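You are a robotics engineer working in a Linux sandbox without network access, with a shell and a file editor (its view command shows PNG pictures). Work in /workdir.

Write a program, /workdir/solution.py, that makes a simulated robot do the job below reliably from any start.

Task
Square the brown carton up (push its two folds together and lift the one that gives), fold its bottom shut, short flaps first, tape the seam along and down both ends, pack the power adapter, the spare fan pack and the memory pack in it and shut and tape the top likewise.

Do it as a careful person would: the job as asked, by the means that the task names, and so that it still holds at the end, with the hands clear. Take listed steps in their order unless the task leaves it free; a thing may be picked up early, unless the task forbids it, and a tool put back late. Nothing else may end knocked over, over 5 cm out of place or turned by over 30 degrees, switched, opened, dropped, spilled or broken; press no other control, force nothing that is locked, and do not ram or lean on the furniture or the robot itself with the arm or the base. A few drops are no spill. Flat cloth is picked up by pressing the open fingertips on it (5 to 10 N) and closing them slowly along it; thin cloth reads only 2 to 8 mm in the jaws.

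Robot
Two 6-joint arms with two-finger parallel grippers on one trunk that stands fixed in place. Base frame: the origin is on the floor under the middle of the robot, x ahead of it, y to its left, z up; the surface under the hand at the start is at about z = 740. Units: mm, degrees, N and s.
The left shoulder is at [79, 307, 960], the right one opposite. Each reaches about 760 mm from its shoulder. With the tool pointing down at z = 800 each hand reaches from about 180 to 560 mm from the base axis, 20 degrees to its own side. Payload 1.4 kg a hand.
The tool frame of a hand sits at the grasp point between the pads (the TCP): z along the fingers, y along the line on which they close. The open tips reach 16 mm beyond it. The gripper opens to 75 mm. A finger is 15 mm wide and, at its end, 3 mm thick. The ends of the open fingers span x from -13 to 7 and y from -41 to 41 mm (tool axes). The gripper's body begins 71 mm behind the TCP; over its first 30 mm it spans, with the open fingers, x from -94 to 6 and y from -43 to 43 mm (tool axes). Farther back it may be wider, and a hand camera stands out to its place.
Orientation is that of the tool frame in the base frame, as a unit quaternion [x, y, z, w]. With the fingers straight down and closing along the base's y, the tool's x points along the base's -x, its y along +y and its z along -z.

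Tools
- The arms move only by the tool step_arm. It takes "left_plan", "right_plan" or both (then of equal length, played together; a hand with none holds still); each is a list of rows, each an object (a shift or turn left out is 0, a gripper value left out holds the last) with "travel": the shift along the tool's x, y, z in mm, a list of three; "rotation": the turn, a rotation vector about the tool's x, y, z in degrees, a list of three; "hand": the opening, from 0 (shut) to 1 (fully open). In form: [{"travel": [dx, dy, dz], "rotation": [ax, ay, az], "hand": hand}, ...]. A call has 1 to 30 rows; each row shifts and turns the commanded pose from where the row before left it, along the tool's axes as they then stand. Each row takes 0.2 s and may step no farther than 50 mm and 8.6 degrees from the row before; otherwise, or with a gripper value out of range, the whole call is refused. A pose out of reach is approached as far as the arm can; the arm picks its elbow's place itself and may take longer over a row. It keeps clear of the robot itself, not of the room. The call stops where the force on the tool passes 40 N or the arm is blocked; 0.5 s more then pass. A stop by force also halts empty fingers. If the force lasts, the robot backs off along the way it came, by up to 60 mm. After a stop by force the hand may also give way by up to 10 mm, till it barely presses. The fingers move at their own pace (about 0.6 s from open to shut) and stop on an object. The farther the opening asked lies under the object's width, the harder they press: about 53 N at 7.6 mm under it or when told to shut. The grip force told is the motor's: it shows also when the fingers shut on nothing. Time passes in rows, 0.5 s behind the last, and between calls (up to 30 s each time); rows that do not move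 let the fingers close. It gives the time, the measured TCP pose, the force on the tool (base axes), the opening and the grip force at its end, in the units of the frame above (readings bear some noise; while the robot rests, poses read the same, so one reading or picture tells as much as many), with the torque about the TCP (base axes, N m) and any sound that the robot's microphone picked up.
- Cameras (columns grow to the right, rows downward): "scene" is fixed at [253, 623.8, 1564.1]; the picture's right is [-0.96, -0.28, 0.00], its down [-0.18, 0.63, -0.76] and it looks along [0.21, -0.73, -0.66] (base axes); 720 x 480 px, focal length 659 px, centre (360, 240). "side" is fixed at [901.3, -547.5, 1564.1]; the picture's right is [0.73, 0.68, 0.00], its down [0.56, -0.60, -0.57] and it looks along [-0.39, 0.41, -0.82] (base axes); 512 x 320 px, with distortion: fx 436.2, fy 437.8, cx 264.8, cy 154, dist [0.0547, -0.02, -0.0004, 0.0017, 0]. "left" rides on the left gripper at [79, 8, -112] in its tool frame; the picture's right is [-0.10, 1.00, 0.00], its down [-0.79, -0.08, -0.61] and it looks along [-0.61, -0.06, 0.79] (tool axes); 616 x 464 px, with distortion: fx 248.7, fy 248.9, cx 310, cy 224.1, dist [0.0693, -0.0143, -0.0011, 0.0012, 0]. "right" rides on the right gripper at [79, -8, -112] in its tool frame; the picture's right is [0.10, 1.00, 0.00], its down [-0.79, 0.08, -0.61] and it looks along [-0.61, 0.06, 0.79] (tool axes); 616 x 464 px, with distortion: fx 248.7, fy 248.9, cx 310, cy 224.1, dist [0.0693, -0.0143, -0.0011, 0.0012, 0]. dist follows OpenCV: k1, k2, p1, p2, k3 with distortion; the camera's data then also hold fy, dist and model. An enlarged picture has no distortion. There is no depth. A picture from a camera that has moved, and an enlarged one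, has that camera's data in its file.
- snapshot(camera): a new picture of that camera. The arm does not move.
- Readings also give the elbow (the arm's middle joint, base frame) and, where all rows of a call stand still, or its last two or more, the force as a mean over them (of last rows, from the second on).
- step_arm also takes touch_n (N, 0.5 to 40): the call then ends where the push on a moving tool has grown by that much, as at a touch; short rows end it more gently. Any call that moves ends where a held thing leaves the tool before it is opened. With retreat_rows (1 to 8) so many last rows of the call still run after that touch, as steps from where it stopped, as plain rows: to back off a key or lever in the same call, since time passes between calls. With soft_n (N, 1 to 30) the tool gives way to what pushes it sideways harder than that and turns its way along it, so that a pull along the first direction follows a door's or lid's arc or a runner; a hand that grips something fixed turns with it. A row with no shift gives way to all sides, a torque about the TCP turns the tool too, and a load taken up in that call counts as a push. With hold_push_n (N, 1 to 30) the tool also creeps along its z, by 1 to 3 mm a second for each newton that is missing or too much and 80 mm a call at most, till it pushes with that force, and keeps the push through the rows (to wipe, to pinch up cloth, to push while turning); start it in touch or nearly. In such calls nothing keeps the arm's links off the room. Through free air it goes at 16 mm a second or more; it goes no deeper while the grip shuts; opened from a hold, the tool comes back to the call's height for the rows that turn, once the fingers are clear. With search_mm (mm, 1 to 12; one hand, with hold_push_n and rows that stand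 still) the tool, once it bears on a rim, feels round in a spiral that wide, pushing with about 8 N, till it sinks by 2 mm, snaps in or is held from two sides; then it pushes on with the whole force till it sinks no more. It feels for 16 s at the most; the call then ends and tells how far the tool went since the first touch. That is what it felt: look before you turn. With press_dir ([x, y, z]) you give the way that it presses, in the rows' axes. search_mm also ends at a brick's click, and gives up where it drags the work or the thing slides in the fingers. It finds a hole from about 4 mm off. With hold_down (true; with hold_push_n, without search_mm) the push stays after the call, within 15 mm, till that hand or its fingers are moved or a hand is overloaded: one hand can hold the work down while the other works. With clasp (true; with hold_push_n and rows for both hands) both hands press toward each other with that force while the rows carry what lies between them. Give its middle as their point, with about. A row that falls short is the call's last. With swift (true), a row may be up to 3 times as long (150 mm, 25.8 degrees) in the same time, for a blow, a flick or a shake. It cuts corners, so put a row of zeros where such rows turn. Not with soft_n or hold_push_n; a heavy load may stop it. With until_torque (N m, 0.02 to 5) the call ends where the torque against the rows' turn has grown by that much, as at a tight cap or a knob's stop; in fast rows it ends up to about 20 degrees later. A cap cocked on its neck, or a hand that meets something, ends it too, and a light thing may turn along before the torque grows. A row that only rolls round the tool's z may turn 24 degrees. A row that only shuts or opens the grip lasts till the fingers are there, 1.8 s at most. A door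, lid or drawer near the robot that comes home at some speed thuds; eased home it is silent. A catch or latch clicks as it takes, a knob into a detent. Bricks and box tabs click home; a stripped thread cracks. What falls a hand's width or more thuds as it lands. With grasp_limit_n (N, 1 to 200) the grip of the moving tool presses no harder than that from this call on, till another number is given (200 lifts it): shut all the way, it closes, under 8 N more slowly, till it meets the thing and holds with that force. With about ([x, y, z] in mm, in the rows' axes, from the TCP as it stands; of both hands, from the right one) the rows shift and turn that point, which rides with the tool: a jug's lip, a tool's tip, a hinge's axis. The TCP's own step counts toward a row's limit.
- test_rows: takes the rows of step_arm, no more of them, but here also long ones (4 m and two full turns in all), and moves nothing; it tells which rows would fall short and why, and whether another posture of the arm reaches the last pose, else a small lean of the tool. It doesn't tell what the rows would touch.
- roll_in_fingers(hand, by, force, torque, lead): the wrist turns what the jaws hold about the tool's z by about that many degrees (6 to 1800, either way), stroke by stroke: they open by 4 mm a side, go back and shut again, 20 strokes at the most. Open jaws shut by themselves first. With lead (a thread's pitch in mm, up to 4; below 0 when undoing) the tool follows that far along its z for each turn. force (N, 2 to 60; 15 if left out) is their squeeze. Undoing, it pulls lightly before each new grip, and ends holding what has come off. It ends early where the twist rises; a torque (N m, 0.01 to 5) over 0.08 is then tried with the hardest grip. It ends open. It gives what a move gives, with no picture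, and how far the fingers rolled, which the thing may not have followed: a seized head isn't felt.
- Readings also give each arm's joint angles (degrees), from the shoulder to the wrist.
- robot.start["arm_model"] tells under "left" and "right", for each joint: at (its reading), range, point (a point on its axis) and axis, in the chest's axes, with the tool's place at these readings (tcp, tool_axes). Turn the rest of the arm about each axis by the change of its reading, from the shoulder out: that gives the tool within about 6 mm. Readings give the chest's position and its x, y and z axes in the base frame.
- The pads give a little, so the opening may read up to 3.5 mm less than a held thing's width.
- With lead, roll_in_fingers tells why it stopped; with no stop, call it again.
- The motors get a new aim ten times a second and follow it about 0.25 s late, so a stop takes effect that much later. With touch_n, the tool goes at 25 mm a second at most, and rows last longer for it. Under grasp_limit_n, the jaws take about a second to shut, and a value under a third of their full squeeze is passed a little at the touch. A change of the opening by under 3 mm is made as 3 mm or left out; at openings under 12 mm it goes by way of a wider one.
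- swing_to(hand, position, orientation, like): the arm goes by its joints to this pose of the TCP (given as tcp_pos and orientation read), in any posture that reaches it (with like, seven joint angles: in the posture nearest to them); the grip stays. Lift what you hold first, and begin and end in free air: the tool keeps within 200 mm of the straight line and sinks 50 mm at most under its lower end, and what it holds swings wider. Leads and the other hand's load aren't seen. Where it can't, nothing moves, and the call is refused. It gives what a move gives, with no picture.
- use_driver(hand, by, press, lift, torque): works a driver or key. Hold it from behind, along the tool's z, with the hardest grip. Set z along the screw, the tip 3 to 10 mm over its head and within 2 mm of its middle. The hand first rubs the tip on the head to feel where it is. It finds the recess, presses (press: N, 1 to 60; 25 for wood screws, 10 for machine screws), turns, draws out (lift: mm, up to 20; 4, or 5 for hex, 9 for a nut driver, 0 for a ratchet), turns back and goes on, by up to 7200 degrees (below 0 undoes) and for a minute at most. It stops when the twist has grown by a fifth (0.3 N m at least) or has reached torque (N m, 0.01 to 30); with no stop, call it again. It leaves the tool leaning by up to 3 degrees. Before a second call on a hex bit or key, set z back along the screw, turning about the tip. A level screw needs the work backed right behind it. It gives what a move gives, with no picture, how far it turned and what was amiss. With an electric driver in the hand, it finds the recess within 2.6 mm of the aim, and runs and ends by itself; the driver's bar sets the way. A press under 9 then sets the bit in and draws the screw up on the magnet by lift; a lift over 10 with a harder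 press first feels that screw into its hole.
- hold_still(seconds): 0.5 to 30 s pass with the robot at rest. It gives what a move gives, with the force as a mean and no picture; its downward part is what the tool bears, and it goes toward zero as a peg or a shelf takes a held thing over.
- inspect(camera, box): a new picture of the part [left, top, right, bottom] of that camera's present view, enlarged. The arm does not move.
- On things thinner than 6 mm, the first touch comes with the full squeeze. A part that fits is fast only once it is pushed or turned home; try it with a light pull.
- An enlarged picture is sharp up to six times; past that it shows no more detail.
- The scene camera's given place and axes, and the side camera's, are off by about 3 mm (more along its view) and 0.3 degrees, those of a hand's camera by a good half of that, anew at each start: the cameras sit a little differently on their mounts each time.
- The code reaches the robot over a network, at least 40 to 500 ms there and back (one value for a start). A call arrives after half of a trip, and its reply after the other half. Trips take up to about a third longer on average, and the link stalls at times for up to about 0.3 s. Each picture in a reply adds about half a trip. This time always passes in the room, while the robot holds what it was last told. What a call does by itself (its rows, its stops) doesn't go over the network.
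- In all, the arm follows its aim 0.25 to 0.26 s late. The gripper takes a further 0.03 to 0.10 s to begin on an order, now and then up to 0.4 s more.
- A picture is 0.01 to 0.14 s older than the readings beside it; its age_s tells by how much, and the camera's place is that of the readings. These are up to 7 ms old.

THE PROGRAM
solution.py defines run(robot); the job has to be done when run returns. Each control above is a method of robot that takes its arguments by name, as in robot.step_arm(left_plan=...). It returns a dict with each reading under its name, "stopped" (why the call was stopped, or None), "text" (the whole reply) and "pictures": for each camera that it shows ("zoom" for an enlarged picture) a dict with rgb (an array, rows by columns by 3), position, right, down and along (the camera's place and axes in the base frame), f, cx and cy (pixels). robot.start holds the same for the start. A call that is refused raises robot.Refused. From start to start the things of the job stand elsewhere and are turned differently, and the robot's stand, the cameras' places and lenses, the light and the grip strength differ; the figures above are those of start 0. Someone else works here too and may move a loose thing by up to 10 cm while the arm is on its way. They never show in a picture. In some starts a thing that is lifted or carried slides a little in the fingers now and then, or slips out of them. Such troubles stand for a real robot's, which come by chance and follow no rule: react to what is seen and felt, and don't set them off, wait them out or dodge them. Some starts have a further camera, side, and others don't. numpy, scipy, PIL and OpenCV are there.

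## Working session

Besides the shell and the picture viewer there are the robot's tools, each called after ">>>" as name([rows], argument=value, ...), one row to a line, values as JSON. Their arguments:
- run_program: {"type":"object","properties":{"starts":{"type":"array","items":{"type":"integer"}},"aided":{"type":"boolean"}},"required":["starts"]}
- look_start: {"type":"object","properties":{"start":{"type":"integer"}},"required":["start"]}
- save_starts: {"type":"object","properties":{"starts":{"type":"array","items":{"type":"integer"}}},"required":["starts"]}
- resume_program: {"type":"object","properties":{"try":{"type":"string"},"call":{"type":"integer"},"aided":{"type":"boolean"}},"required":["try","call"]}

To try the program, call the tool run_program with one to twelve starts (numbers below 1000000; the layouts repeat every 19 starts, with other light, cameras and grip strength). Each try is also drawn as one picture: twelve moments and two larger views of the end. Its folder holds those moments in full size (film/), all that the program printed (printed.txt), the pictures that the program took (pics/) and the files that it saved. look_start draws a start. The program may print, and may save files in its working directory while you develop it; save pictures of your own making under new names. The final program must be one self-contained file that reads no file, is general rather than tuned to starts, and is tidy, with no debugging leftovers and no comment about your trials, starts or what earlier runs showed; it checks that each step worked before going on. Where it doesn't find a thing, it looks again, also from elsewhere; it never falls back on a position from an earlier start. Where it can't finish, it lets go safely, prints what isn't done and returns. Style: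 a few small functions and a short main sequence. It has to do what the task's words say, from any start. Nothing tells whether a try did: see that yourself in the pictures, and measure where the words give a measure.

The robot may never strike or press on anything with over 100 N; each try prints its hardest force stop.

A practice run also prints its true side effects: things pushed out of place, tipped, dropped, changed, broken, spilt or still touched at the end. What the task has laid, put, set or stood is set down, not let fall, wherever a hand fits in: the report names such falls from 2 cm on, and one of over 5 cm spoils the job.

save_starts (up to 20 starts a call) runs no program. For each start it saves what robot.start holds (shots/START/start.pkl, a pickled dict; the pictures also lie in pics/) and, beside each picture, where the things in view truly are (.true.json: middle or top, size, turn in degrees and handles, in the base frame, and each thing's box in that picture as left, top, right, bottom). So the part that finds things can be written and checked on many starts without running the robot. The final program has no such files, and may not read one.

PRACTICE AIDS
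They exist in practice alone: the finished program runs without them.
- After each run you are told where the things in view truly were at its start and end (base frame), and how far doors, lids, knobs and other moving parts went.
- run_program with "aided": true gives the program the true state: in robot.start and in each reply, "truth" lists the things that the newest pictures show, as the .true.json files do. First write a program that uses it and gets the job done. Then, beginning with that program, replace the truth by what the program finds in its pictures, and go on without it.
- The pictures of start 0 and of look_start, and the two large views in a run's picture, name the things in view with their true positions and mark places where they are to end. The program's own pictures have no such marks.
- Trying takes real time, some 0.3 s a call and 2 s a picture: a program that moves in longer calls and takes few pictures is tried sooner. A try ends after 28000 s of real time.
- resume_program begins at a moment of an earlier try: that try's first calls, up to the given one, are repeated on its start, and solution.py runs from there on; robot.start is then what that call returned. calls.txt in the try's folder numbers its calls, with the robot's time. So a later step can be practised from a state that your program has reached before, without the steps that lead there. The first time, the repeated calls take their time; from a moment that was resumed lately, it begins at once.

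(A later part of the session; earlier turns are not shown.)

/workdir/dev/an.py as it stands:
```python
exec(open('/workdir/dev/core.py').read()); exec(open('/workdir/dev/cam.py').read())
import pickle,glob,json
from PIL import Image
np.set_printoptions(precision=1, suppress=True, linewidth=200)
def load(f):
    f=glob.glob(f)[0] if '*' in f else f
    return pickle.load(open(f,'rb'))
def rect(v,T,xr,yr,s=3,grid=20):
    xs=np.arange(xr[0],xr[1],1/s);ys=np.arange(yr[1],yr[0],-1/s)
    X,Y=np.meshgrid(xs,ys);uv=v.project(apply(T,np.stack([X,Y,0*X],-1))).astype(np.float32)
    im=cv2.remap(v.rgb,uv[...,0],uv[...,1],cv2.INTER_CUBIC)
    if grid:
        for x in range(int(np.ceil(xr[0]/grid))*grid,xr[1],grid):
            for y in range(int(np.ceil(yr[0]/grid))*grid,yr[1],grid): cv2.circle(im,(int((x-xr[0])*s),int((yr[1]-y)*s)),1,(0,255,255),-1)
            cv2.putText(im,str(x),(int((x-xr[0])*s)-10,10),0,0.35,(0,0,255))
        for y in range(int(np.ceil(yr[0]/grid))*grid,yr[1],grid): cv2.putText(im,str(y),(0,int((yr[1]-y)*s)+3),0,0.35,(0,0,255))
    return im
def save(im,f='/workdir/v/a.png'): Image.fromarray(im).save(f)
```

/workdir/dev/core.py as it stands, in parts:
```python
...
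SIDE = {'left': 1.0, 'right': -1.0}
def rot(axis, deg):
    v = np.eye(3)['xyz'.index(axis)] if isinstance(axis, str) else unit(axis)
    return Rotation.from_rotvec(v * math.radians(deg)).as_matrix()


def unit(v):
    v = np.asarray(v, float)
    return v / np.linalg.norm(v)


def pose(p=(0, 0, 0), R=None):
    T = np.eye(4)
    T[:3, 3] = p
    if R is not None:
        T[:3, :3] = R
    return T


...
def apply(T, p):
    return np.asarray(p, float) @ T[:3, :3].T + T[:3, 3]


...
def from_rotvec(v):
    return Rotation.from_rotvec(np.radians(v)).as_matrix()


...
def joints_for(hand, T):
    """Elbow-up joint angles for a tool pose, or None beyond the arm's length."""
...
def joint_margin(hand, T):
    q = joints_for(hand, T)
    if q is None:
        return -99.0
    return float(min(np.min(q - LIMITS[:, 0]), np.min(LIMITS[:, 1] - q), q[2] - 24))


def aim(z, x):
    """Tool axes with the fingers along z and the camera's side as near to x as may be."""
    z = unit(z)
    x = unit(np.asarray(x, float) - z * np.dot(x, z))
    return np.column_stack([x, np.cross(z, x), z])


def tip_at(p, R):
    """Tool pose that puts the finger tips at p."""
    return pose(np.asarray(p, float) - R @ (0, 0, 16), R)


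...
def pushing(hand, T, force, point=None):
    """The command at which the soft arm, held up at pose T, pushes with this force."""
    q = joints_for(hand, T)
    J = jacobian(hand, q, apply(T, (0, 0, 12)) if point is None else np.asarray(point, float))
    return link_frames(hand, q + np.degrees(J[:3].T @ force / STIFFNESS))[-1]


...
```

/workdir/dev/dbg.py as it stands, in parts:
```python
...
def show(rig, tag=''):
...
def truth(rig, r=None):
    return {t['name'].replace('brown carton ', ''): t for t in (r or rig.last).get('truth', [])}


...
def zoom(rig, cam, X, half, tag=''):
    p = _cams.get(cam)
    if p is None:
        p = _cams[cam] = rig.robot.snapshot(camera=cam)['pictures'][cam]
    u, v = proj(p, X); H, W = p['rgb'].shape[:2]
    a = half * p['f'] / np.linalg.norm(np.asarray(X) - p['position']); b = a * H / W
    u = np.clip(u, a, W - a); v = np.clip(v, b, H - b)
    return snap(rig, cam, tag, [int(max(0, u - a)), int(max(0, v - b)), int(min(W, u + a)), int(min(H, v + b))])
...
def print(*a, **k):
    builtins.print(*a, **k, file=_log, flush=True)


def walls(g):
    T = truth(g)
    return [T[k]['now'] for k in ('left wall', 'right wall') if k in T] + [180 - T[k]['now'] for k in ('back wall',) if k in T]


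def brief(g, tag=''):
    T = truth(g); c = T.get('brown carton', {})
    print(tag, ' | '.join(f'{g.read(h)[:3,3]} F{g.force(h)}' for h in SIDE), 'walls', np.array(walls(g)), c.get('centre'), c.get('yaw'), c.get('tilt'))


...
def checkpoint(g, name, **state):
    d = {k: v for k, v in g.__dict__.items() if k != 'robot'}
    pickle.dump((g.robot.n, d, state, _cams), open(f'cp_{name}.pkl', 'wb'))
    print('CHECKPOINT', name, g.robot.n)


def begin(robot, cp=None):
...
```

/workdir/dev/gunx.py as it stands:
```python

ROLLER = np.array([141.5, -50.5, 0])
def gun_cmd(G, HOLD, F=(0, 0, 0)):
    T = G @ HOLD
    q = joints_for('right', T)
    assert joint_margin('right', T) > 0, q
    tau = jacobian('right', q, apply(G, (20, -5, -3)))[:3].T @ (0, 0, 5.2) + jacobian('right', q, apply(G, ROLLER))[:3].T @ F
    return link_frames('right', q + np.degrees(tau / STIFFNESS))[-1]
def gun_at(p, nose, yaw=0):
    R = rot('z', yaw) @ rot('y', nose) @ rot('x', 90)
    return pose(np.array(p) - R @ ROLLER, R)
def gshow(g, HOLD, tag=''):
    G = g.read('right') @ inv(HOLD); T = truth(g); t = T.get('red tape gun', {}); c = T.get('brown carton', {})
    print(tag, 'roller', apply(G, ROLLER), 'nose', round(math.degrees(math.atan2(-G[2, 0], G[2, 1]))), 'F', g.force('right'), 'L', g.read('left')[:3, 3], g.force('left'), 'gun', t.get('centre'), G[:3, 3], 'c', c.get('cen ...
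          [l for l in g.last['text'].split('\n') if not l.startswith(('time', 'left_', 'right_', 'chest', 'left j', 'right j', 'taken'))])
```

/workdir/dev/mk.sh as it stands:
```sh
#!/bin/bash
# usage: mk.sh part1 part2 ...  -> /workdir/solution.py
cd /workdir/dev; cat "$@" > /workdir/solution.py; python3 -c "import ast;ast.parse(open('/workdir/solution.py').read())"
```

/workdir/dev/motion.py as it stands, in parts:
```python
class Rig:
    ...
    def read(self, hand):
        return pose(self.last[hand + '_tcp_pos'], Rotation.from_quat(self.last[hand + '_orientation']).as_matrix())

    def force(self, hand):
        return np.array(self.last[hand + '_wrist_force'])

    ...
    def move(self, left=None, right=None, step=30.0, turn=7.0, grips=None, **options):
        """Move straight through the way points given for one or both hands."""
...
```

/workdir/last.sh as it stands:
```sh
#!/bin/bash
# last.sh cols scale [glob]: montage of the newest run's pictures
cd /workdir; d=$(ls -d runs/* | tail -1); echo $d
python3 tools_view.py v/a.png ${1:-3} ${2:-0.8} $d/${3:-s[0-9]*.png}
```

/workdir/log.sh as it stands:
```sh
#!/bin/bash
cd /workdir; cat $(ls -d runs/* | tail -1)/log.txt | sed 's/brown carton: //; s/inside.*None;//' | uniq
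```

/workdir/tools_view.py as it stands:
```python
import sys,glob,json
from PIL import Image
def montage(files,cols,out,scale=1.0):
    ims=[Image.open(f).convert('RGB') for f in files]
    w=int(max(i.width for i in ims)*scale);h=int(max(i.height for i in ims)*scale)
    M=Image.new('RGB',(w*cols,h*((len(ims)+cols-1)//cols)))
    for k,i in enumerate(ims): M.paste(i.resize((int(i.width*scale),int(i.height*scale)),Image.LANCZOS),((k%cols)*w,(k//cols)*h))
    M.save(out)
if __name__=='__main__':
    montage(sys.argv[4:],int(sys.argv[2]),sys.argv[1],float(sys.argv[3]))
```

>>> resume_program(try="014_start23", call=11, aided=true)

```text
start 23: the program ran to its end; ended at 46 s after 15 calls; force stops 0; side effects: parcel left is still touched; pk gun is still touched; picture: runs/017_start23/film.png
truly, at the start (base frame, mm): brown carton middle [430.0, -105.0, 750.0], turned -90.0 degrees; power adapter middle [544.0, 69.0, 763.0], turned -1.0 degrees; brown carton inside top [390.0, -105.0, 826.0], turned -90.0 degrees; spare fan pack middle [401.0, 140.0, 761.0], turned 161.0 degrees; memory pack middle [487.0, 242.0, 758.0], turned -82.0 degrees; brown carton back bottom flap middle [346.0, -255.0, 759.0], turned to 0.0 degrees (shut 90.0, open 0.0); brown carton front bottom flap middle [346.0, -105.0, 750.0], turned to 0.0 degrees (shut 90.0, open 0.0); brown carton left bottom flap middle [350.0, -70.0, 756.0], turned to 0.0 degrees (shut 90.0, open 0.0); brown carton back wall middle [430.0, -255.0, 759.0], turned to 178.0 degrees (shut 90.0, open 0.0); brown carton left wall middle [430.0, -70.0, 756.0], turned to 2.0 degrees (shut 90.0, open 0.0); grey work board middle [460.0, -180.0, 744.0], turned -90.0 degrees; brown carton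 back top flap middle [514.0, -255.0, 759.0], turned to 0.0 degrees (shut 90.0, open 0.0); brown carton front top flap middle [514.0, -105.0, 750.0], turned to 0.0 degrees (shut 90.0, open 0.0); brown carton left top flap middle [510.0, -70.0, 756.0], turned to 0.0 degrees (shut 90.0, open 0.0); red tape gun middle [456.0, -488.0, 777.0], turned 6.0 degrees
truly, at the end (base frame, mm): brown carton middle [430.0, -106.0, 750.0], turned -90.0 degrees; power adapter middle [544.0, 69.0, 763.0], turned -1.0 degrees; brown carton inside top [391.0, -106.0, 826.0], turned -90.0 degrees; spare fan pack middle [401.0, 140.0, 761.0], turned 161.0 degrees; memory pack middle [487.0, 242.0, 758.0], turned -82.0 degrees; brown carton left wall middle [430.0, -71.0, 756.0], turned to 2.0 degrees (shut 90.0, open 0.0); red tape gun middle [385.0, -327.0, 895.0], turned 4.0 degrees; brown carton left bottom flap middle [350.0, -71.0, 756.0], turned to 0.0 degrees (shut 90.0, open 0.0); brown carton left top flap middle [510.0, -71.0, 756.0], turned to 0.0 degrees (shut 90.0, open 0.0); brown carton front bottom flap middle [347.0, -106.0, 750.0], turned to 0.0 degrees (shut 90.0, open 0.0); brown carton front top flap middle [514.0, -106.0, 750.0], turned to 0.0 degrees (shut 90.0, open 0.0); grey work board middle [460.0, -180.0, 744.0], turned -90.0 degrees; brown carton back bottom flap middle [346.0, -256.0, 759.0], turned to 0.5 degrees (shut 90.0, open 0.0); brown carton back wall middle [430.0, -256.0, 759.0], turned to 178.0 degrees (shut 90.0, open 0.0); brown carton back top flap middle [514.0, -256.0, 759.0], turned to 0.5 degrees (shut 90.0, open 0.0); carton leaflet middle [796.0, -71.0, 873.0], turned -81.0 degrees
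truly, parts that move: brown carton back bottom flap turns from 90 (shut) to 0 (open) degrees: 0 at the start, 0 to 0.7 on the way, 0.5 at the end; brown carton front bottom flap turns from 90 (shut) to 0 (open) degrees: 0 at the start, 0 to 0 on the way, 0 at the end; brown carton left bottom flap turns from 90 (shut) to 0 (open) degrees: 0 at the start, 0 to 0 on the way, 0 at the end; brown carton back wall turns from 90 (shut) to 0 (open) degrees: 178 at the start, 178 to 178 on the way, 178 at the end; brown carton left wall turns from 90 (shut) to 0 (open) degrees: 2 at the start, 2 to 2 on the way, 2 at the end; brown carton back top flap turns from 90 (shut) to 0 (open) degrees: 0 at the start, 0 to 0.5 on the way, 0.5 at the end; brown carton front top flap turns from 90 (shut) to 0 (open) degrees: 0 at the start, 0 to 0 on the way, 0 at the end; brown carton left top flap turns from 90 (shut) to 0 (open) degrees: 0 at the start, 0 to 0 on the way, 0 at the end
```

```bash
cd /workdir; ./log.sh; ./last.sh 2 1.0
```

```text
[ 45.1   9.7 146.2  49.5 152.2  -5.4]
 roller [ 419.8 -322.7  805. ] nose 139 F [ 0.9  1.8 -4. ] L [428.4  -7.9 853.9] [-2.1  0.8  0.6] gun [279.0, -332.0, 857.0] [ 279.9 -322.1  859.7] c [430.0, -105.0, 750.0] -90.0 []
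 roller [ 420.1 -322.1  804. ] nose 139 F [ 0.5 -0.6 -4.9] L [421.    5.6 771.4] [-2.1  5.3 12.2] gun [279.0, -331.0, 856.0] [ 280.2 -321.9  858.8] c [430.0, -105.0, 750.0] -90.0 []
CHECKPOINT ready 14
 roller [ 410.2 -329.5  778.6] nose 135 F [-2.3  2.  14.4] L [421.1   5.3 771.5] [-2.4  3.7 11.9] gun [275.0, -336.0, 843.0] [ 274.1 -328.4  842.2] c [430.0, -105.0, 750.0] -90.0 []
 roller [ 406.6 -327.1  765.7] nose 127 F [ 0.3 -1.3  0.8] L [421.1   5.3 771.5] [-2.8  2.8 12.4] gun [282.0, -334.0, 848.0] [ 281.1 -325.7  848.3] c [430.0, -105.0, 750.0] -90.0 []
 roller [ 408.3 -325.5  767.2] nose 118 F [-0.7 -0.5  1.2] L [421.1   5.2 771.5] [-1.4  2.9 11.6] gun [298.0, -331.0, 868.0] [ 297.4 -324.3  868.6] c [430.0, -105.0, 750.0] -90.0 []
440 roller [ 428.4 -325.2  769. ] nose 118 F [ 0.  -1.3  0. ] L [421.2   5.2 771.5] [-2.6  3.4 12.6] gun [318.0, -330.0, 869.0] [ 317.7 -323.9  870.6] c [430.0, -105.0, 750.0] -90.0 []
460 roller [ 449.  -324.5  768.7] nose 118 F [0.2 1.2 1.6] L [421.2   5.1 771.5] [-2.   3.8 10.6] gun [338.0, -329.0, 869.0] [ 337.9 -323.5  869.9] c [430.0, -106.0, 750.0] -90.0 []
480 roller [ 467.6 -324.1  768.8] nose 118 F [-1.  -0.3  0.9] L [421.2   5.1 771.5] [-2.4  2.9 12.7] gun [357.0, -329.0, 869.0] [ 356.7 -323.3  870.2] c [430.0, -106.0, 750.0] -90.0 []
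500 roller [ 488.4 -323.   768.6] nose 118 F [-1.8 -0.2  0.8] L [421.4   4.6 771.5] [-1.4  2.9 11.4] gun [378.0, -328.0, 868.0] [ 377.3 -322.3  869.7] c [430.0, -106.0, 750.0] -90.0 []
CHECKPOINT run 24
up roller [ 499.9 -323.2  801. ] nose 120 F [-0.6  0.9 -4.4] L [421.4   4.5 771.5] [-2.   2.4 11.7] gun [385.0, -327.0, 895.0] [ 385.5 -321.8  898.3] c [430.0, -106.0, 750.0] -90.0 []
runs/017_start23
```

View /workdir/v/a.png

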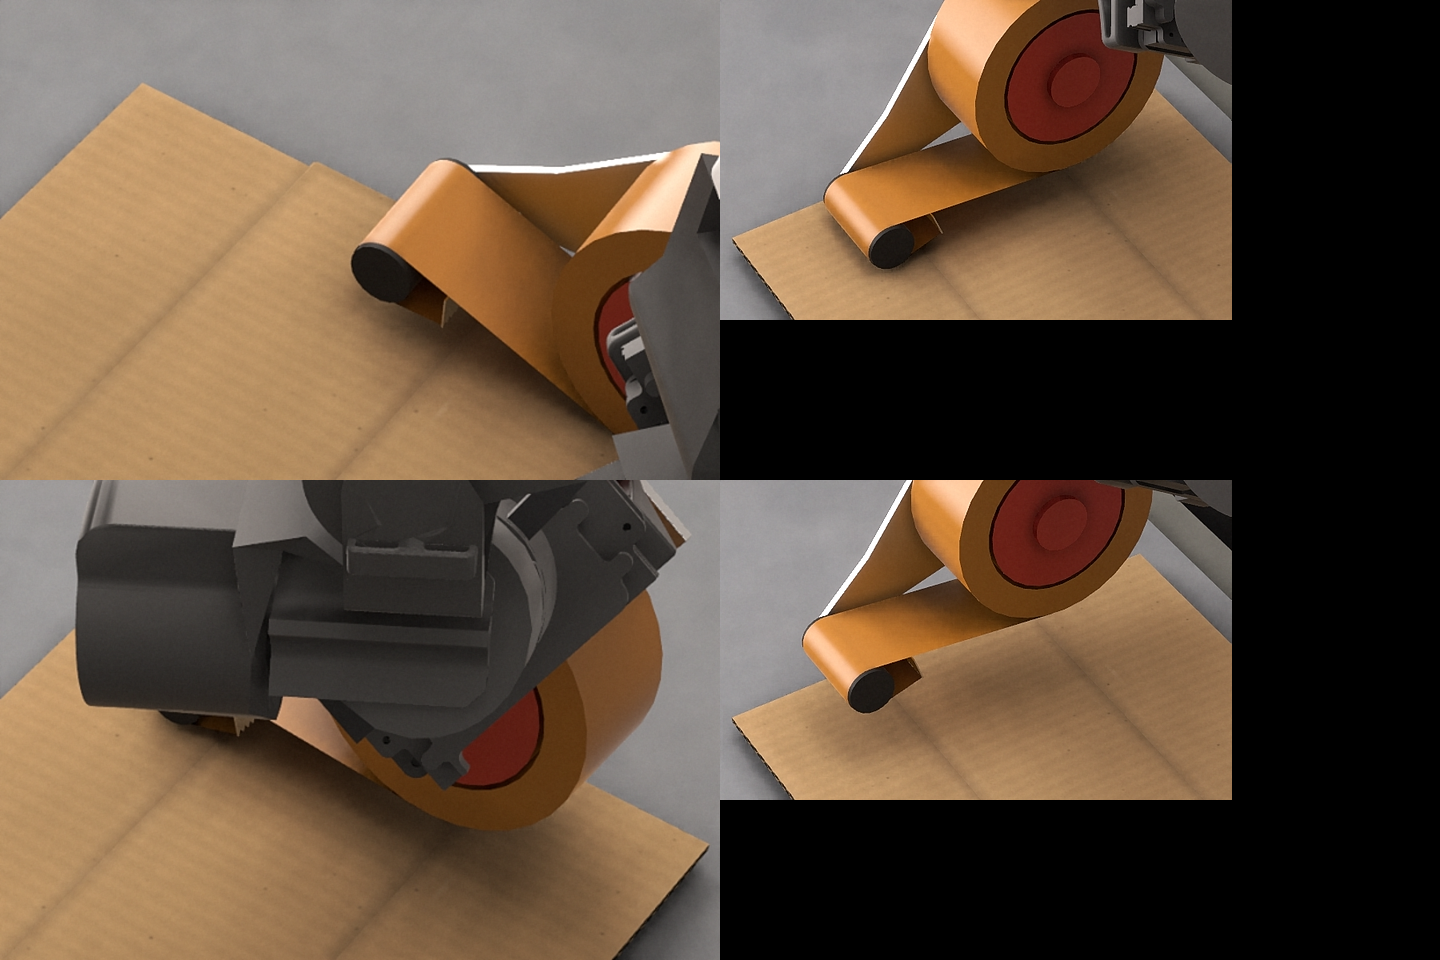

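```bash
cd /workdir/dev; cat > e8.py <<'E'
def gun2(p, m, yaw=0):
    R = rot('z', yaw) @ rot('y', m) @ rot('x', -90)
    return pose(np.array(p) - R @ ROLLER, R)
def run(robot):
    g, s = begin(robot, ('014', 'nose45')); HOLD = s['HOLD']
    def stroke(at, p0, p1, F, tag):
        p0 = np.array(p0, float); p1 = np.array(p1, float)
        g.move(right=gun_cmd(at(p0 + (0, 0, 35)), HOLD)); gshow(g, HOLD, tag)
        g.move(right=gun_cmd(at(p0), HOLD, (0, 0, -F)), step=5); gshow(g, HOLD)
        for t in (0.33, 0.66, 1):
            g.move(right=gun_cmd(at(p0 + t * (p1 - p0)), HOLD, (0, 0, -F)), step=5); gshow(g, HOLD)
        g.move(right=gun_cmd(at(p1 + (0, 0, 35)), HOLD), step=5); gshow(g, HOLD, 'up')
        zoom(g, 'side', (p0 + p1) / 2, 130, tag)
    stroke(lambda p: gun_at(p, 50, 20), (460, -60, 770), (400, -82, 770), 8, 'wall')
    stroke(lambda p: gun_at(p, 40, 0), (455, -70, 770), (385, -70, 770), 8, 'wall')
    stroke(lambda p: gun_at(p, 50, -90), (325, -330, 772), (325, -240, 772), 8, 'flap')
E
./mk.sh core.py motion.py dbg.py gunx.py e8.py; cat > t.py <<'E'
exec(open('/workdir/dev/an.py').read()); exec(open('/workdir/dev/gunx.py').read())
al = math.radians(40)
HOLD = tip_at((-48, -17.5, -15), aim((math.sin(al), 0, -math.cos(al)), (-1, 0, 0)))
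for a in (((460, -60, 770),50,20),((455, -70, 770),40,0),((385, -70, 770),40,0),((325, -330, 772),50,-90),((325, -240, 772),50,-90),((325, -240, 772),50,90)):
    print(joints_for('right',gun_at(*a)@HOLD))
E
python3 t.py
```

```text
[  8.2  12.9 127.6  12.8  33.5  73.5]
[ 20.4   1.6 161.3 -43.4  56.9 105.5]
[ 29.3 -14.7 175.2 -43.3  64.8 110.4]
[  47.   -22.   158.1   19.8  147.4 -165.6]
[  61.9    3.1  136.4   41.   150.5 -137. ]
[-12.2  58.7  58.1 122.6  76.  -39.5]
```

```bash
cd /workdir/dev; cat >> t.py <<'E'
def gun2(p, m, yaw=0):
    R = rot('z', yaw) @ rot('y', m) @ rot('x', -90)
    return pose(np.array(p) - R @ ROLLER, R)
print()
for a in (((325, -330, 772),55,90),((325, -240, 772),55,90),((395, -70, 770),60,0),((465, -70, 770),60,0)):
    print(joints_for('right',gun2(*a)@HOLD))
for a in (((325, -330, 772),20,90),((325, -240, 772),20,90),((460, -70, 770),55,0),((395, -70, 770),55,0)):
    print(joints_for('right',gun_at(*a)@HOLD))
E
python3 t.py
```

```text
[  8.2  12.9 127.6  12.8  33.5  73.5]
[ 20.4   1.6 161.3 -43.4  56.9 105.5]
[ 29.3 -14.7 175.2 -43.3  64.8 110.4]
[  47.   -22.   158.1   19.8  147.4 -165.6]
[  61.9    3.1  136.4   41.   150.5 -137. ]
[-12.2  58.7  58.1 122.6  76.  -39.5]

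[-62.3   7.  139.6  30.2  31.8 136.2]
[-47.8 -15.3 161.7   9.   35.4 161.8]
[ 66.1  53.2  68.2 104.3 127.2   6.4]
[ 57.9  61.2  52.  107.5 132.8  -1.3]
None
[-23.9  87.6  29.5 139.8  76.  -71.2]
[ 15.9   2.8 140.6 -10.3  50.5 106.9]
[ 20.6 -11.7 154.2 -11.9  54.  110.8]
```

```bash
cd /workdir/dev; python3 - <<'E'
s=open('e8.py').read()
s=s[:s.index("    stroke(lambda p: gun_at(p, 50, 20)")]
s+="""    stroke(lambda p: gun_at(p, 58, 0), (462, -70, 770), (400, -70, 770), 8, 'wall')
    stroke(lambda p: gun_at(p, 58, 0), (400, -70, 770), (462, -70, 770), 8, 'wall')
    stroke(lambda p: gun_at(p, 45, 45), (370, -230, 772), (325, -275, 772), 8, 'flap')
"""
open('e8.py','w').write(s)
E
./mk.sh core.py motion.py dbg.py gunx.py e8.py
```

```text
(no output)
```

>>> resume_program(try="014_start23", call=11, aided=true)

```text
start 23: the program crashed; ended at 48 s after 14 calls; force stops 0; side effects: pk gun is still touched; picture: runs/018_start23/film.png
truly, at the start (base frame, mm): brown carton middle [430.0, -105.0, 750.0], turned -90.0 degrees; power adapter middle [544.0, 69.0, 763.0], turned -1.0 degrees; brown carton inside top [390.0, -105.0, 826.0], turned -90.0 degrees; spare fan pack middle [401.0, 140.0, 761.0], turned 161.0 degrees; memory pack middle [487.0, 242.0, 758.0], turned -82.0 degrees; brown carton back bottom flap middle [346.0, -255.0, 759.0], turned to 0.0 degrees (shut 90.0, open 0.0); brown carton front bottom flap middle [346.0, -105.0, 750.0], turned to 0.0 degrees (shut 90.0, open 0.0); brown carton left bottom flap middle [350.0, -70.0, 756.0], turned to 0.0 degrees (shut 90.0, open 0.0); brown carton back wall middle [430.0, -255.0, 759.0], turned to 178.0 degrees (shut 90.0, open 0.0); brown carton left wall middle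 [430.0, -70.0, 756.0], turned to 2.0 degrees (shut 90.0, open 0.0); grey work board middle [460.0, -180.0, 744.0], turned -90.0 degrees; brown carton back top flap middle [514.0, -255.0, 759.0], turned to 0.0 degrees (shut 90.0, open 0.0); brown carton front top flap middle [514.0, -105.0, 750.0], turned to 0.0 degrees (shut 90.0, open 0.0); brown carton left top flap middle [510.0, -70.0, 756.0], turned to 0.0 degrees (shut 90.0, open 0.0); red tape gun middle [456.0, -488.0, 777.0], turned 6.0 degrees
truly, at the end (base frame, mm): brown carton middle [430.0, -105.0, 750.0], turned -90.0 degrees; power adapter middle [544.0, 69.0, 763.0], turned -1.0 degrees; brown carton inside top [390.0, -105.0, 826.0], turned -90.0 degrees; spare fan pack middle [401.0, 140.0, 761.0], turned 161.0 degrees; memory pack middle [487.0, 242.0, 758.0], turned -82.0 degrees; red tape gun middle [430.0, -68.0, 951.0], turned 0.0 degrees; brown carton left bottom flap middle [350.0, -70.0, 756.0], turned to 0.3 degrees (shut 90.0, open 0.0); brown carton left wall middle [430.0, -70.0, 756.0], turned to 2.0 degrees (shut 90.0, open 0.0); brown carton front bottom flap middle [346.0, -105.0, 750.0], turned to 0.0 degrees (shut 90.0, open 0.0); brown carton left top flap middle [510.0, -70.0, 756.0], turned to 0.0 degrees (shut 90.0, open 0.0); brown carton front top flap middle [514.0, -105.0, 750.0], turned to 0.0 degrees (shut 90.0, open 0.0); grey work board middle [460.0, -180.0, 744.0], turned -90.0 degrees; brown carton back bottom flap middle [346.0, -255.0, 759.0], turned to 0.0 degrees (shut 90.0, open 0.0); brown carton back wall middle [430.0, -255.0, 759.0], turned to 178.0 degrees (shut 90.0, open 0.0); brown carton back top flap middle [514.0, -255.0, 759.0], turned to 0.0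 degrees (shut 90.0, open 0.0); carton leaflet middle [796.0, -71.0, 873.0], turned -81.0 degrees
truly, parts that move: brown carton back bottom flap turns from 90 (shut) to 0 (open) degrees: 0 at the start, 0 to 0 on the way, 0 at the end; brown carton front bottom flap turns from 90 (shut) to 0 (open) degrees: 0 at the start, 0 to 0 on the way, 0 at the end; brown carton left bottom flap turns from 90 (shut) to 0 (open) degrees: 0 at the start, 0 to 0.3 on the way, 0.3 at the end; brown carton back wall turns from 90 (shut) to 0 (open) degrees: 178 at the start, 178 to 178 on the way, 178 at the end; brown carton left wall turns from 90 (shut) to 0 (open) degrees: 2 at the start, 2 to 2 on the way, 2 at the end; brown carton back top flap turns from 90 (shut) to 0 (open) degrees: 0 at the start, 0 to 0 on the way, 0 at the end; brown carton front top flap turns from 90 (shut) to 0 (open) degrees: 0 at the start, 0 to 0 on the way, 0 at the end; brown carton left top flap turns from 90 (shut) to 0 (open) degrees: 0 at the start, 0 to 0 on the way, 0 at the end
Traceback (most recent call last):
  File "solution.py", line 322, in run
    stroke(lambda p: gun_at(p, 45, 45), (370, -230, 772), (325, -275, 772), 8, 'flap')
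    ~~~~~~^^^^^^^^^^^^^^^^^^^^^^^^^^^^^^^^^^^^^^^^^^^^^^^^^^^^^^^^^^^^^^^^^^^^^^^^^^^^
  File "solution.py", line 314, in stroke
    g.move(right=gun_cmd(at(p0 + (0, 0, 35)), HOLD)); gshow(g, HOLD, tag)
                 ~~~~~~~^^^^^^^^^^^^^^^^^^^^^^^^^^^
  File "solution.py", line 297, in gun_cmd
    assert joint_margin('right', T) > 0, q
           ^^^^^^^^^^^^^^^^^^^^^^^^^^^^
AssertionError: [-27.9  34.4  95.1 103.3  48.8 -26. ]
```

```bash
cd /workdir; ./log.sh; ./last.sh 3 1.0
```

```text
wall roller [465.4 -67.  813.4] nose 57 F [ 0.  -0.4 -2.8] L [265.3 458.5 959.7] [0.  0.5 0.6] gun [428.0, -69.0, 957.0] [430.  -69.4 959.3] c [430.0, -105.0, 750.0] -90.0 []
 roller [457.7 -71.1 772. ] nose 59 F [-0.9  0.   3. ] L [265.3 458.4 959.7] [-0.1 -0.1  0.2] gun [427.0, -70.0, 919.0] [427.9 -71.2 919.2] c [430.0, -105.0, 750.0] -90.0 []
 roller [444.6 -70.6 772.3] nose 58 F [1.5 0.3 4.2] L [265.3 458.4 959.7] [0.  0.5 0.7] gun [412.0, -71.0, 919.0] [411.8 -70.3 919. ] c [430.0, -105.0, 750.0] -90.0 []
 roller [424.6 -70.9 772.2] nose 58 F [ 0.8 -0.4  2.2] L [265.3 458.4 959.7] [-0.5 -0.1 -0.1] gun [392.0, -71.0, 918.0] [391.6 -70.9 918.8] c [430.0, -105.0, 750.0] -90.0 []
 roller [404.8 -70.6 772.7] nose 58 F [ 0.8 -0.8  3.5] L [265.3 458.4 959.7] [-0.5 -0.3  0. ] gun [372.0, -71.0, 918.0] [371.4 -70.8 919.1] c [430.0, -105.0, 750.0] -90.0 []
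up roller [404.2 -69.2 808.8] nose 57 F [-0.4 -0.6 -3.5] L [265.3 458.4 959.7] [ 0.1 -0.4 -1. ] gun [369.0, -70.0, 952.0] [370.3 -69.8 955.2] c [430.0, -105.0, 750.0] -90.0 []
wall roller [404.2 -69.2 808.8] nose 57 F [ 0.3 -0.9 -4. ] L [265.3 458.4 959.7] [ 0.  -0.8 -0.3] gun [369.0, -70.0, 952.0] [370.3 -69.8 955.2] c [430.0, -105.0, 750.0] -90.0 []
 roller [395.2 -69.7 772.3] nose 59 F [0.6 0.3 5.6] L [265.3 458.5 959.7] [ 0.8 -0.3  0.7] gun [364.0, -69.0, 919.0] [365.  -70.2 919.4] c [430.0, -105.0, 750.0] -90.0 []
 roller [409.2 -63.5 771.3] nose 59 F [-1.   0.9  3.8] L [265.3 458.4 959.7] [-0.6 -0.9  0.3] gun [379.0, -64.0, 919.0] [380.9 -66.4 918.8] c [430.0, -105.0, 750.0] -90.0 []
 roller [428.2 -62.5 771.3] nose 60 F [-1.3 -0.1  3.3] L [265.3 458.4 959.7] [-0.5 -0.3  0.1] gun [399.0, -64.0, 919.0] [400.4 -65.9 919. ] c [430.0, -105.0, 750.0] -90.0 []
 roller [449.6 -63.  771. ] nose 60 F [-1.1  0.2  2.1] L [265.3 458.4 959.7] [-0.5  0.5 -0.9] gun [420.0, -64.0, 919.0] [421.8 -66.2 918.7] c [430.0, -105.0, 750.0] -90.0 []
up roller [465.9 -68.  807.4] nose 58 F [-0.1 -0.5 -4.9] L [265.3 458.4 959.7] [-0.3  0.3 -0.2] gun [430.0, -68.0, 951.0] [432.5 -69.1 953.8] c [430.0, -105.0, 750.0] -90.0 []
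runs/018_start23
```

View /workdir/v/a.png

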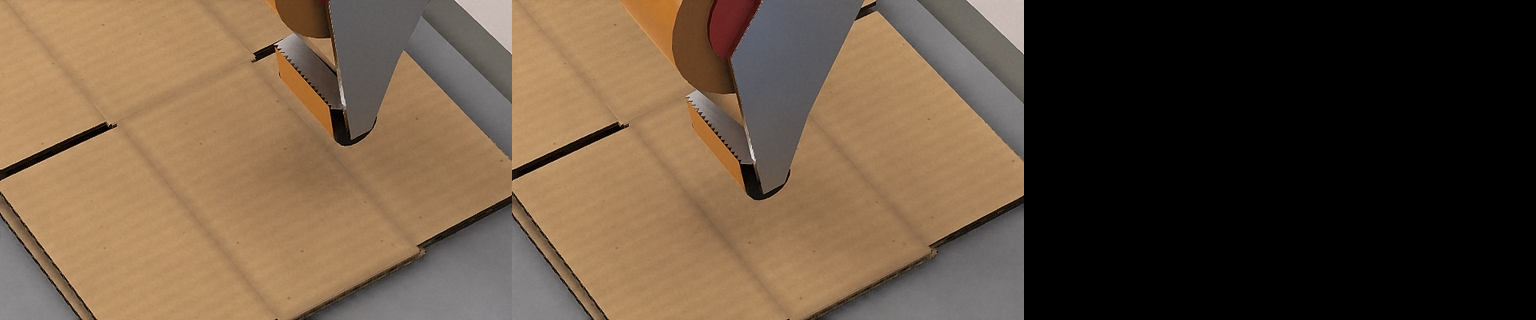

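```bash
cd /workdir/dev; cat > e9.py <<'E'
def run(robot):
    g, s = begin(robot, ('013', 'set155'))
    C = pose((367, -96, 750), rot('z', 3))
    RL = aim((0.0, -0.9, -1), (-1, 0, 0))
    A = tip_at(apply(C, (20, 106, 158)), RL)
    g.move(left=pose((0, 0, 40)) @ A); g.move(left=pushing('left', A, (0, 0, -9)), step=10); brief(g)
    H = np.array([-46, 20, 153.0])
    def at(a, r=62):
        R = aim((0.1 + a / 200, 0.3, -1), (-1, 0, 0))
        a = math.radians(a)
        return tip_at(apply(C, H + (-r * math.cos(a) - 8 * math.sin(a), 0, -r * math.sin(a) + 8 * math.cos(a))), R)
    def fl(tag): 
        print(tag, {k: t['now'] for k, t in truth(g).items() if 'bottom flap' in k}, g.force('right'), g.read('right')[:3, 3] - g.cmd['right'][:3, 3], truth(g)['brown carton']['centre'], truth(g)['brown carton']['yaw'], walls(g))
    g.move(right=[pose((0, 0, 50)) @ g.cmd['right'], pose((0, 0, 60)) @ at(0)]); fl('above')
    for a in range(0, 106, 15):
        g.move(right=at(a), step=10); fl(a)
    zoom(g, 'side', (330, -96, 820), 250)
    checkpoint(g, 'held')
    for wait in (0, 5, 30, 120):
        for _ in range(max(1, wait // 30)):
            if wait: g.last = g.robot.hold_still(seconds=min(wait, 30)); fl('hold')
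        g.move(right=[at(a) for a in (90, 75, 60, 45, 30, 15, 0)], step=10); fl(f'after {wait}')
        g.move(right=[at(a) for a in range(0, 106, 15)], step=10); fl('again')
E
./mk.sh core.py motion.py dbg.py e9.py
```

```text
(no output)
```

>>> resume_program(try="013_start15", call=36, aided=true)

```text
start 15: the program ran to its end; ended at 290 s after 26 calls; force stops 0; side effects: none; picture: runs/019_start15/film.png
truly, at the start (base frame, mm): brown carton middle [375.0, -129.0, 750.0], turned -90.0 degrees; power adapter middle [526.0, 106.0, 763.0], turned -71.0 degrees; brown carton inside top [335.0, -129.0, 826.0], turned -90.0 degrees; spare fan pack middle [302.0, 67.0, 761.0], turned -155.0 degrees; memory pack middle [420.0, 240.0, 757.0], turned -104.0 degrees; brown carton back wall middle [375.0, -279.0, 759.0], turned to 178.0 degrees (shut 90.0, open 0.0); grey work board middle [405.0, -204.0, 744.0], turned -90.0 degrees; brown carton back bottom flap middle [292.0, -279.0, 759.0], turned to 0.0 degrees (shut 90.0, open 0.0); brown carton right wall middle [375.0, -314.0, 752.0], turned to 2.0 degrees (shut 90.0, open 0.0); brown carton back top flap middle [459.0, -278.0, 759.0], turned to 0.0 degrees (shut 90.0, open 0.0); brown carton right bottom flap middle [296.0, -314.0, 752.0], turned to -0.0 degrees (shut 90.0, open 0.0); brown carton left wall middle [375.0, -94.0, 756.0], turned to 2.0 degrees (shut 90.0, open 0.0); brown carton front bottom flap middle [291.0, -129.0, 750.0], turned to 0.0 degrees (shut 90.0, open 0.0); brown carton right top flap middle [455.0, -313.0, 752.0], turned to -0.0 degrees (shut 90.0, open 0.0); brown carton front top flap middle [459.0, -128.0, 750.0], turned to 0.0 degrees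 (shut 90.0, open 0.0); brown carton left bottom flap middle [295.0, -94.0, 756.0], turned to 0.0 degrees (shut 90.0, open 0.0)
truly, at the end (base frame, mm): brown carton middle [444.0, -120.0, 750.0], turned -113.0 degrees; power adapter middle [526.0, 106.0, 763.0], turned -71.0 degrees; brown carton inside top [407.0, -105.0, 826.0], turned -113.0 degrees; spare fan pack middle [300.0, 85.0, 761.0], turned -158.0 degrees; memory pack middle [420.0, 242.0, 757.0], turned -103.0 degrees; brown carton back bottom flap middle [363.0, -105.0, 885.0], turned to 26.3 degrees (shut 90.0, open 0.0); brown carton left bottom flap middle [411.0, 7.0, 827.0], turned to -1.4 degrees (shut 90.0, open 0.0); brown carton front bottom flap middle [367.0, -87.0, 750.0], turned to 0.9 degrees (shut 90.0, open 0.0); brown carton right bottom flap middle [322.0, -200.0, 826.0], turned to -0.5 degrees (shut 90.0, open 0.0); brown carton left wall middle [484.0, -26.0, 826.0], turned to 83.2 degrees (shut 90.0, open 0.0); brown carton back wall middle [437.0, -137.0, 902.0], turned to 96.8 degrees (shut 90.0, open 0.0); brown carton right wall middle [396.0, -231.0, 826.0], turned to 83.2 degrees (shut 90.0, open 0.0); grey work board middle [405.0, -204.0, 744.0], turned -90.0 degrees; brown carton left top flap middle [558.0, -58.0, 826.0], turned to 1.1 degrees (shut 90.0, open 0.0); brown carton back top flap middle [514.0, -170.0, 902.0], turned to 0.0 degrees (shut 90.0, open 0.0); brown carton right top flap middle [469.0, -263.0, 826.0], turned to -0.0 degrees (shut 90.0, open 0.0)
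truly, parts that move: brown carton back wall turns from 90 (shut) to 0 (open) degrees: 178 at the start, 45 to 178 on the way, 96.8 at the end; brown carton back bottom flap turns from 90 (shut) to 0 (open) degrees: 0 at the start, 0 to 51.5 on the way, 26.3 at the end; brown carton right wall turns from 90 (shut) to 0 (open) degrees: 2 at the start, 2 to 135 on the way, 83.2 at the end; brown carton back top flap turns from 90 (shut) to 0 (open) degrees: 0 at the start, 0 to 0 on the way, 0 at the end; brown carton right bottom flap turns from 90 (shut) to 0 (open) degrees: -0 at the start, -0.5 to -0 on the way, -0.5 at the end; brown carton left wall turns from 90 (shut) to 0 (open) degrees: 2 at the start, 2 to 135 on the way, 83.2 at the end; brown carton front bottom flap turns from 90 (shut) to 0 (open) degrees: 0 at the start, 0 to 0.9 on the way, 0.9 at the end; brown carton right top flap turns from 90 (shut) to 0 (open) degrees: -0 at the start, -0 to -0 on the way, -0 at the end
```

```bash
cd /workdir; ./log.sh | sed 's/ bottom flap//g'; ./last.sh 3 1.0
```

```text
 [374.7  38.6 884.7] F[ 0.6 -1.   0.2] | [ 368.9 -272.5  945. ] F[ 0.2  0.4 -0.2] walls [89.4 89.4 89.4] [367.0, -96.0, 750.0] -87.0 0
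above {'back': -0.0, 'left': 1.4, 'right': -0.0, 'front': 0.4} [ 0.1 -0.8 -0.2] [ 0.2 -0.5  0.5] [367.0, -96.0, 750.0] -87.0 [89.4, 89.4, 89.4]
0 {'back': -0.0, 'left': 1.4, 'right': -0.0, 'front': 0.4} [1.  0.8 1. ] [ 0.4 -0.4  3.2] [367.0, -96.0, 750.0] -87.0 [89.4, 89.4, 89.4]
15 {'back': 5.4, 'left': 1.4, 'right': -0.0, 'front': 0.4} [0.6 0.8 2.9] [-0.5  1.3  4.9] [367.0, -96.0, 750.0] -87.0 [90.3, 90.3, 90.3]
30 {'back': 13.2, 'left': 1.4, 'right': -0.0, 'front': 0.6} [-0.7 -0.4  5.3] [-2.3  7.9 11.1] [367.0, -96.0, 750.0] -87.0 [93.1, 93.1, 93.0]
45 {'back': 26.4, 'left': 0.7, 'front': 0.6, 'right': -0.0} [-1.5 -0.5  5.2] [-5.2  9.6 11.8] [368.0, -96.0, 750.0] -87.0 [93.9, 93.9, 93.9]
60 {'back': 41.5, 'left': -0.3, 'front': 0.6, 'right': -0.0} [-3.  -0.5  6.3] [-8.   9.5  9.9] [368.0, -96.0, 750.0] -87.0 [94.0, 94.0, 94.0]
75 {'back': 49.5, 'left': -1.1, 'front': 0.6, 'right': -0.0} [-2.2  0.1  4.6] [-3.  13.2 11. ] [379.0, -100.0, 750.0] -92.0 [94.0, 94.0, 93.9]
90 {'back': 51.5, 'left': -1.5, 'front': 0.6, 'right': -0.0} [-2.1  0.5  5. ] [-1.4 15.  12.5] [391.0, -106.0, 750.0] -98.0 [94.1, 94.1, 94.1]
105 {'back': 50.9, 'left': -1.5, 'front': 0.6, 'right': -0.0} [-2.7  1.   5.2] [-0.  14.8 12. ] [404.0, -113.0, 750.0] -104.0 [94.1, 94.1, 94.1]
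CHECKPOINT held 48
after 0 {'left': -1.5, 'back': 26.0, 'right': -0.1, 'front': 0.9} [-1.   0.1 -1.1] [-1.3 -0.1 -0.5] [405.0, -113.0, 750.0] -104.0 [84.5, 84.5, 84.5]
again {'back': 33.2, 'left': -1.5, 'front': 0.9, 'right': -0.2} [-0.9 -0.7  1.3] [-3.   4.6  2. ] [433.0, -119.0, 750.0] -111.0 [85.0, 85.0, 85.0]
hold {'back': 33.2, 'left': -1.5, 'front': 0.9, 'right': -0.2} [-1.8  0.6  1. ] [-2.8  4.3  1.9] [433.0, -119.0, 750.0] -111.0 [85.0, 85.0, 85.0]
after 5 {'left': -1.5, 'back': 26.0, 'right': -0.5, 'front': 0.9} [-1.9 -2.  -1.1] [-2.8  0.5 -1.6] [433.0, -119.0, 750.0] -111.0 [83.5, 83.5, 83.5]
again {'back': 26.9, 'left': -1.5, 'front': 0.9, 'right': -0.5} [-1.5 -1.1  0.7] [-4.8  2.1  1.2] [439.0, -119.0, 750.0] -113.0 [83.6, 83.6, 83.6]
hold {'back': 27.0, 'left': -1.4, 'front': 0.9, 'right': -0.5} [-0.8  0.   1. ] [-3.9  1.9  0.4] [441.0, -120.0, 750.0] -113.0 [83.4, 83.4, 83.4]
after 30 {'left': -1.4, 'back': 26.0, 'right': -0.5, 'front': 0.9} [-2.8 -1.4 -1.7] [-0.2  0.4 -0.6] [441.0, -120.0, 750.0] -113.0 [83.3, 83.3, 83.3]
again {'back': 26.2, 'left': -1.4, 'front': 0.9, 'right': -0.5} [-1.4 -0.6 -0.1] [-3.2  1.5  1.6] [442.0, -120.0, 750.0] -113.0 [83.3, 83.3, 83.3]
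hold {'back': 26.3, 'left': -1.4, 'front': 0.9, 'right': -0.5} [-0.7  0.6  0.3] [-2.6  1.2  0.7] [443.0, -120.0, 750.0] -113.0 [83.2, 83.2, 83.2]
hold {'back': 26.3, 'left': -1.4, 'front': 0.9, 'right': -0.5} [-1.  -0.4  0.9] [-2.3  1.1  0.7] [443.0, -120.0, 750.0] -113.0 [83.2, 83.2, 83.2]
hold {'back': 26.3, 'left': -1.4, 'front': 0.9, 'right': -0.5} [-1.6  0.8  1.9] [-2.1  0.9  1. ] [443.0, -120.0, 750.0] -113.0 [83.2, 83.2, 83.2]
hold {'back': 26.3, 'left': -1.4, 'front': 0.9, 'right': -0.5} [ 0.2  0.5 -0.2] [-1.9  0.8  1. ] [444.0, -120.0, 750.0] -113.0 [83.2, 83.2, 83.2]
after 120 {'left': -1.4, 'back': 26.3, 'right': -0.5, 'front': 0.9} [-2.1  0.2 -0.1] [-1.3  0.2  0.2] [444.0, -120.0, 750.0] -113.0 [83.2, 83.2, 83.2]
again {'back': 26.3, 'left': -1.4, 'front': 0.9, 'right': -0.5} [-1.1  0.1 -0.2] [-3.9  0.  -0.6] [444.0, -120.0, 750.0] -113.0 [83.2, 83.2, 83.2]
runs/019_start15
```

View /workdir/v/a.png

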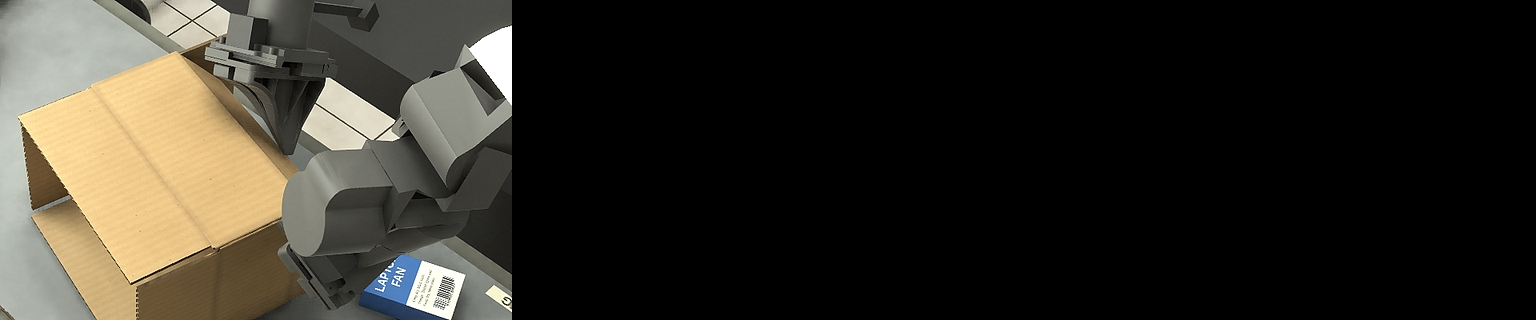

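```bash
cd /workdir/dev; cat > body.py <<'E'


def hand_points(hand, width):
    """Points on the outline of a hand, in its tool frame."""
    w = width / 2
    half = [(0, w + 2, 16), (-12, w + 5, 5), (5, w + 5, 5), (-45, w + 8, -25), (6, w + 15, -25), (-82, w + 10, -62), (6, w + 26, -62),
            (-94, 48, -75), (6, 48, -75), (-94, 48, -100), (6, 48, -100), (-44, 32, -130), (-44, 36, -166)]
    camera = [(79 + a, 8 * SIDE[hand] + b, -112 + c) for a, b, c in ((18, 0, 0), (0, 18, 0), (0, -18, 0), (0, 0, 18), (0, 0, -18), (-40, 0, -5))]
    return np.array(half + [(x, -y, z) for x, y, z in half] + camera + [(-76, 0, -130), (-12, 0, -130), (-80, 0, -166), (-8, 0, -166)], float)
E
cat > t.py <<'E'
exec(open('/workdir/dev/an.py').read()); exec(open('/workdir/dev/body.py').read())
def stroke(c, k=0, n=7):
    R0 = np.column_stack([(0,1,0),(0,0,-1),(-1,0,0)]).astype(float)
    out=[]
    for a in np.linspace(0,90,n):
        R = rot('y', a+90*k) @ R0
        h = abs(R[2,1])*77+abs(R[2,2])*121
        out.append(pose((c[0],c[1],748+h+(10 if 0<a<90 else 0)),R))
    return out
def best(hand, Cs, w=45):
    s=SIDE[hand]; res=[]
    for gam in (50,60,70,80):
        for phi in range(0,360,15):
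            u=rot('x',phi)@(0,0,1.0)
            z=-s*np.array([1,0,0])*math.sin(math.radians(gam))+u*math.cos(math.radians(gam))
            for flip in (1,-1):
                H=tip_at((s*114,0,0),aim(z,flip*u))
                m=min(joint_margin(hand,C@H) for C in Cs)
                low=min(apply(C@H,hand_points(hand,w))[:,2].min() for C in Cs)
                if low>785: res.append((round(m),gam,phi,flip,round(low)))
    return sorted(res)[::-1][:3]
for c in ((367,-96),(330,-110),(470,-230),(380,-300),(526,-230),(480,-100)):
    print(c,[best(h,stroke(c)) for h in SIDE])
E
time python3 t.py
```

```text
(367, -96) [[(19, 60, 225, 1, 806), (14, 50, 225, 1, 808), (10, 70, 225, 1, 796)], [(2, 50, 210, 1, 803), (0, 60, 210, 1, 800), (-14, 60, 225, 1, 806)]]
(330, -110) [[(17, 50, 225, 1, 808), (14, 60, 225, 1, 806), (13, 60, 240, 1, 812)], [(-3, 50, 210, 1, 803), (-9, 50, 225, 1, 808), (-11, 60, 225, 1, 806)]]
(470, -230) [[(22, 70, 210, 1, 794), (18, 70, 225, 1, 796), (16, 80, 210, 1, 787)], [(-25, 50, 195, 1, 790), (-99, 80, 210, 1, 787), (-99, 70, 240, 1, 788)]]
(380, -300) [[(27, 70, 225, 1, 796), (26, 60, 210, 1, 800), (25, 60, 225, 1, 806)], [(-54, 70, 210, 1, 794), (-57, 60, 210, 1, 800), (-57, 60, 195, 1, 787)]]
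(526, -230) [[(20, 80, 210, 1, 787), (4, 70, 210, 1, 794), (-99, 70, 240, 1, 788)], [(-99, 80, 210, 1, 787), (-99, 70, 240, 1, 788), (-99, 70, 225, 1, 796)]]
(480, -100) [[(19, 60, 210, 1, 800), (16, 70, 210, 1, 794), (12, 70, 225, 1, 796)], [(-1, 50, 195, 1, 790), (-3, 60, 195, 1, 787), (-33, 70, 210, 1, 794)]]
real	0m1.189s
user	0m1.255s
sys	0m0.064s
```

```bash
cd /workdir/dev; cat > cart.py <<'E'

def carton_truth(g, r=None):
    """Carton frame from the truth: X along the seam, Z toward the bottom flaps."""
    T = truth(g, r); c = np.array(T['brown carton']['centre'], float)
    Z = None
    for k in ('left wall', 'right wall', 'back wall'):
        if k in T: Z = unit(T[k]['axis'])
    X = None
    if 'back bottom flap' in T: X = -unit(T['back bottom flap']['axis'])
    elif 'front bottom flap' in T: X = unit(T['front bottom flap']['axis'])
    elif 'back top flap' in T: X = unit(T['back top flap']['axis'])
    elif 'front top flap' in T: X = -unit(T['front top flap']['axis'])
    if Z is None or X is None: return None
    R = aim(Z, X)
    return pose(c - R[:, 1] * 76.7, R)
def cshow(g, tag='', r=None):
    C = carton_truth(g, r); T = truth(g, r)
    fl = ' '.join(f"{''.join(w[0] for w in k.split()[:2])}={t['now']:.0f}" for k, t in sorted(T.items()) if 'now' in t)
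    print(tag, None if C is None else (C[:3, 3], C[:3, 0] * 100, C[:3, 2] * 100), fl, 'F', g.force('left'), g.force('right'))
    return C
E
cat > e10.py <<'E'
def run(robot):
    g, s = begin(robot, ('013', 'set155'))
    C0 = cshow(g)
    u = rot('x', 225) @ (0, 0, 1.0); gam = math.radians(60)
    HL = tip_at((114, 0, 0), aim(np.array([-math.sin(gam), 0, 0]) + u * math.cos(gam), u))
    RR = aim((0.2, math.sin(0.62), -math.cos(0.62)), (-1, 0, 0))
    def hands(C, F, out=0):
        X = C[:3, 0]
        L = pose(X * out) @ C @ HL; R = tip_at(apply(C, (-116 - out, 0, 0)), RR)
        up = np.array([0, 0, 0.5 if F else 0])
        return pushing('left', L, -X * F + up), pushing('right', R, X * F + up)
    def go(Cs, F, out=0, **k):
        p = [hands(C, F, out) for C in Cs]
        g.move([a for a, b in p], [b for a, b in p], **k)
    go([pose((0, 0, 110)) @ C0], 0, 30, grips={'left': 50}); cshow(g)
    go([C0], 0, 30); go([C0], 0, 8); cshow(g); show(g)
    go([C0], 6, step=6); cshow(g); show(g)
    zoom(g, 'side', C0[:3, 3], 300)
    def at(a, lift):
        R = from_rotvec(C0[:3, 0] * a) @ C0[:3, :3]
        return pose((400, -130, 748 + abs(R[2, 1]) * 77 + abs(R[2, 2]) * 121 + lift), R)
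    go([pose((0, 0, 25)) @ C0], 6, step=8); cshow(g); show(g)
    for a in (0, 30, 60, 90):
        go([at(a - 15 * (a > 0), 25), at(a, 25)], 6, step=10, turn=4); cshow(g, a)
    zoom(g, 'side', C0[:3, 3], 300)
    go([at(90, -3)], 6, step=6); cshow(g)
    go([at(90, -3)], 0, 25, step=6); cshow(g)
    go([pose((0, 0, 100)) @ at(90, 0)], 0, 60); cshow(g)
    checkpoint(g, 'P1')
    zoom(g, 'side', C0[:3, 3], 300)
E
./mk.sh core.py motion.py dbg.py body.py cart.py e10.py
```

```text
(no output)
```

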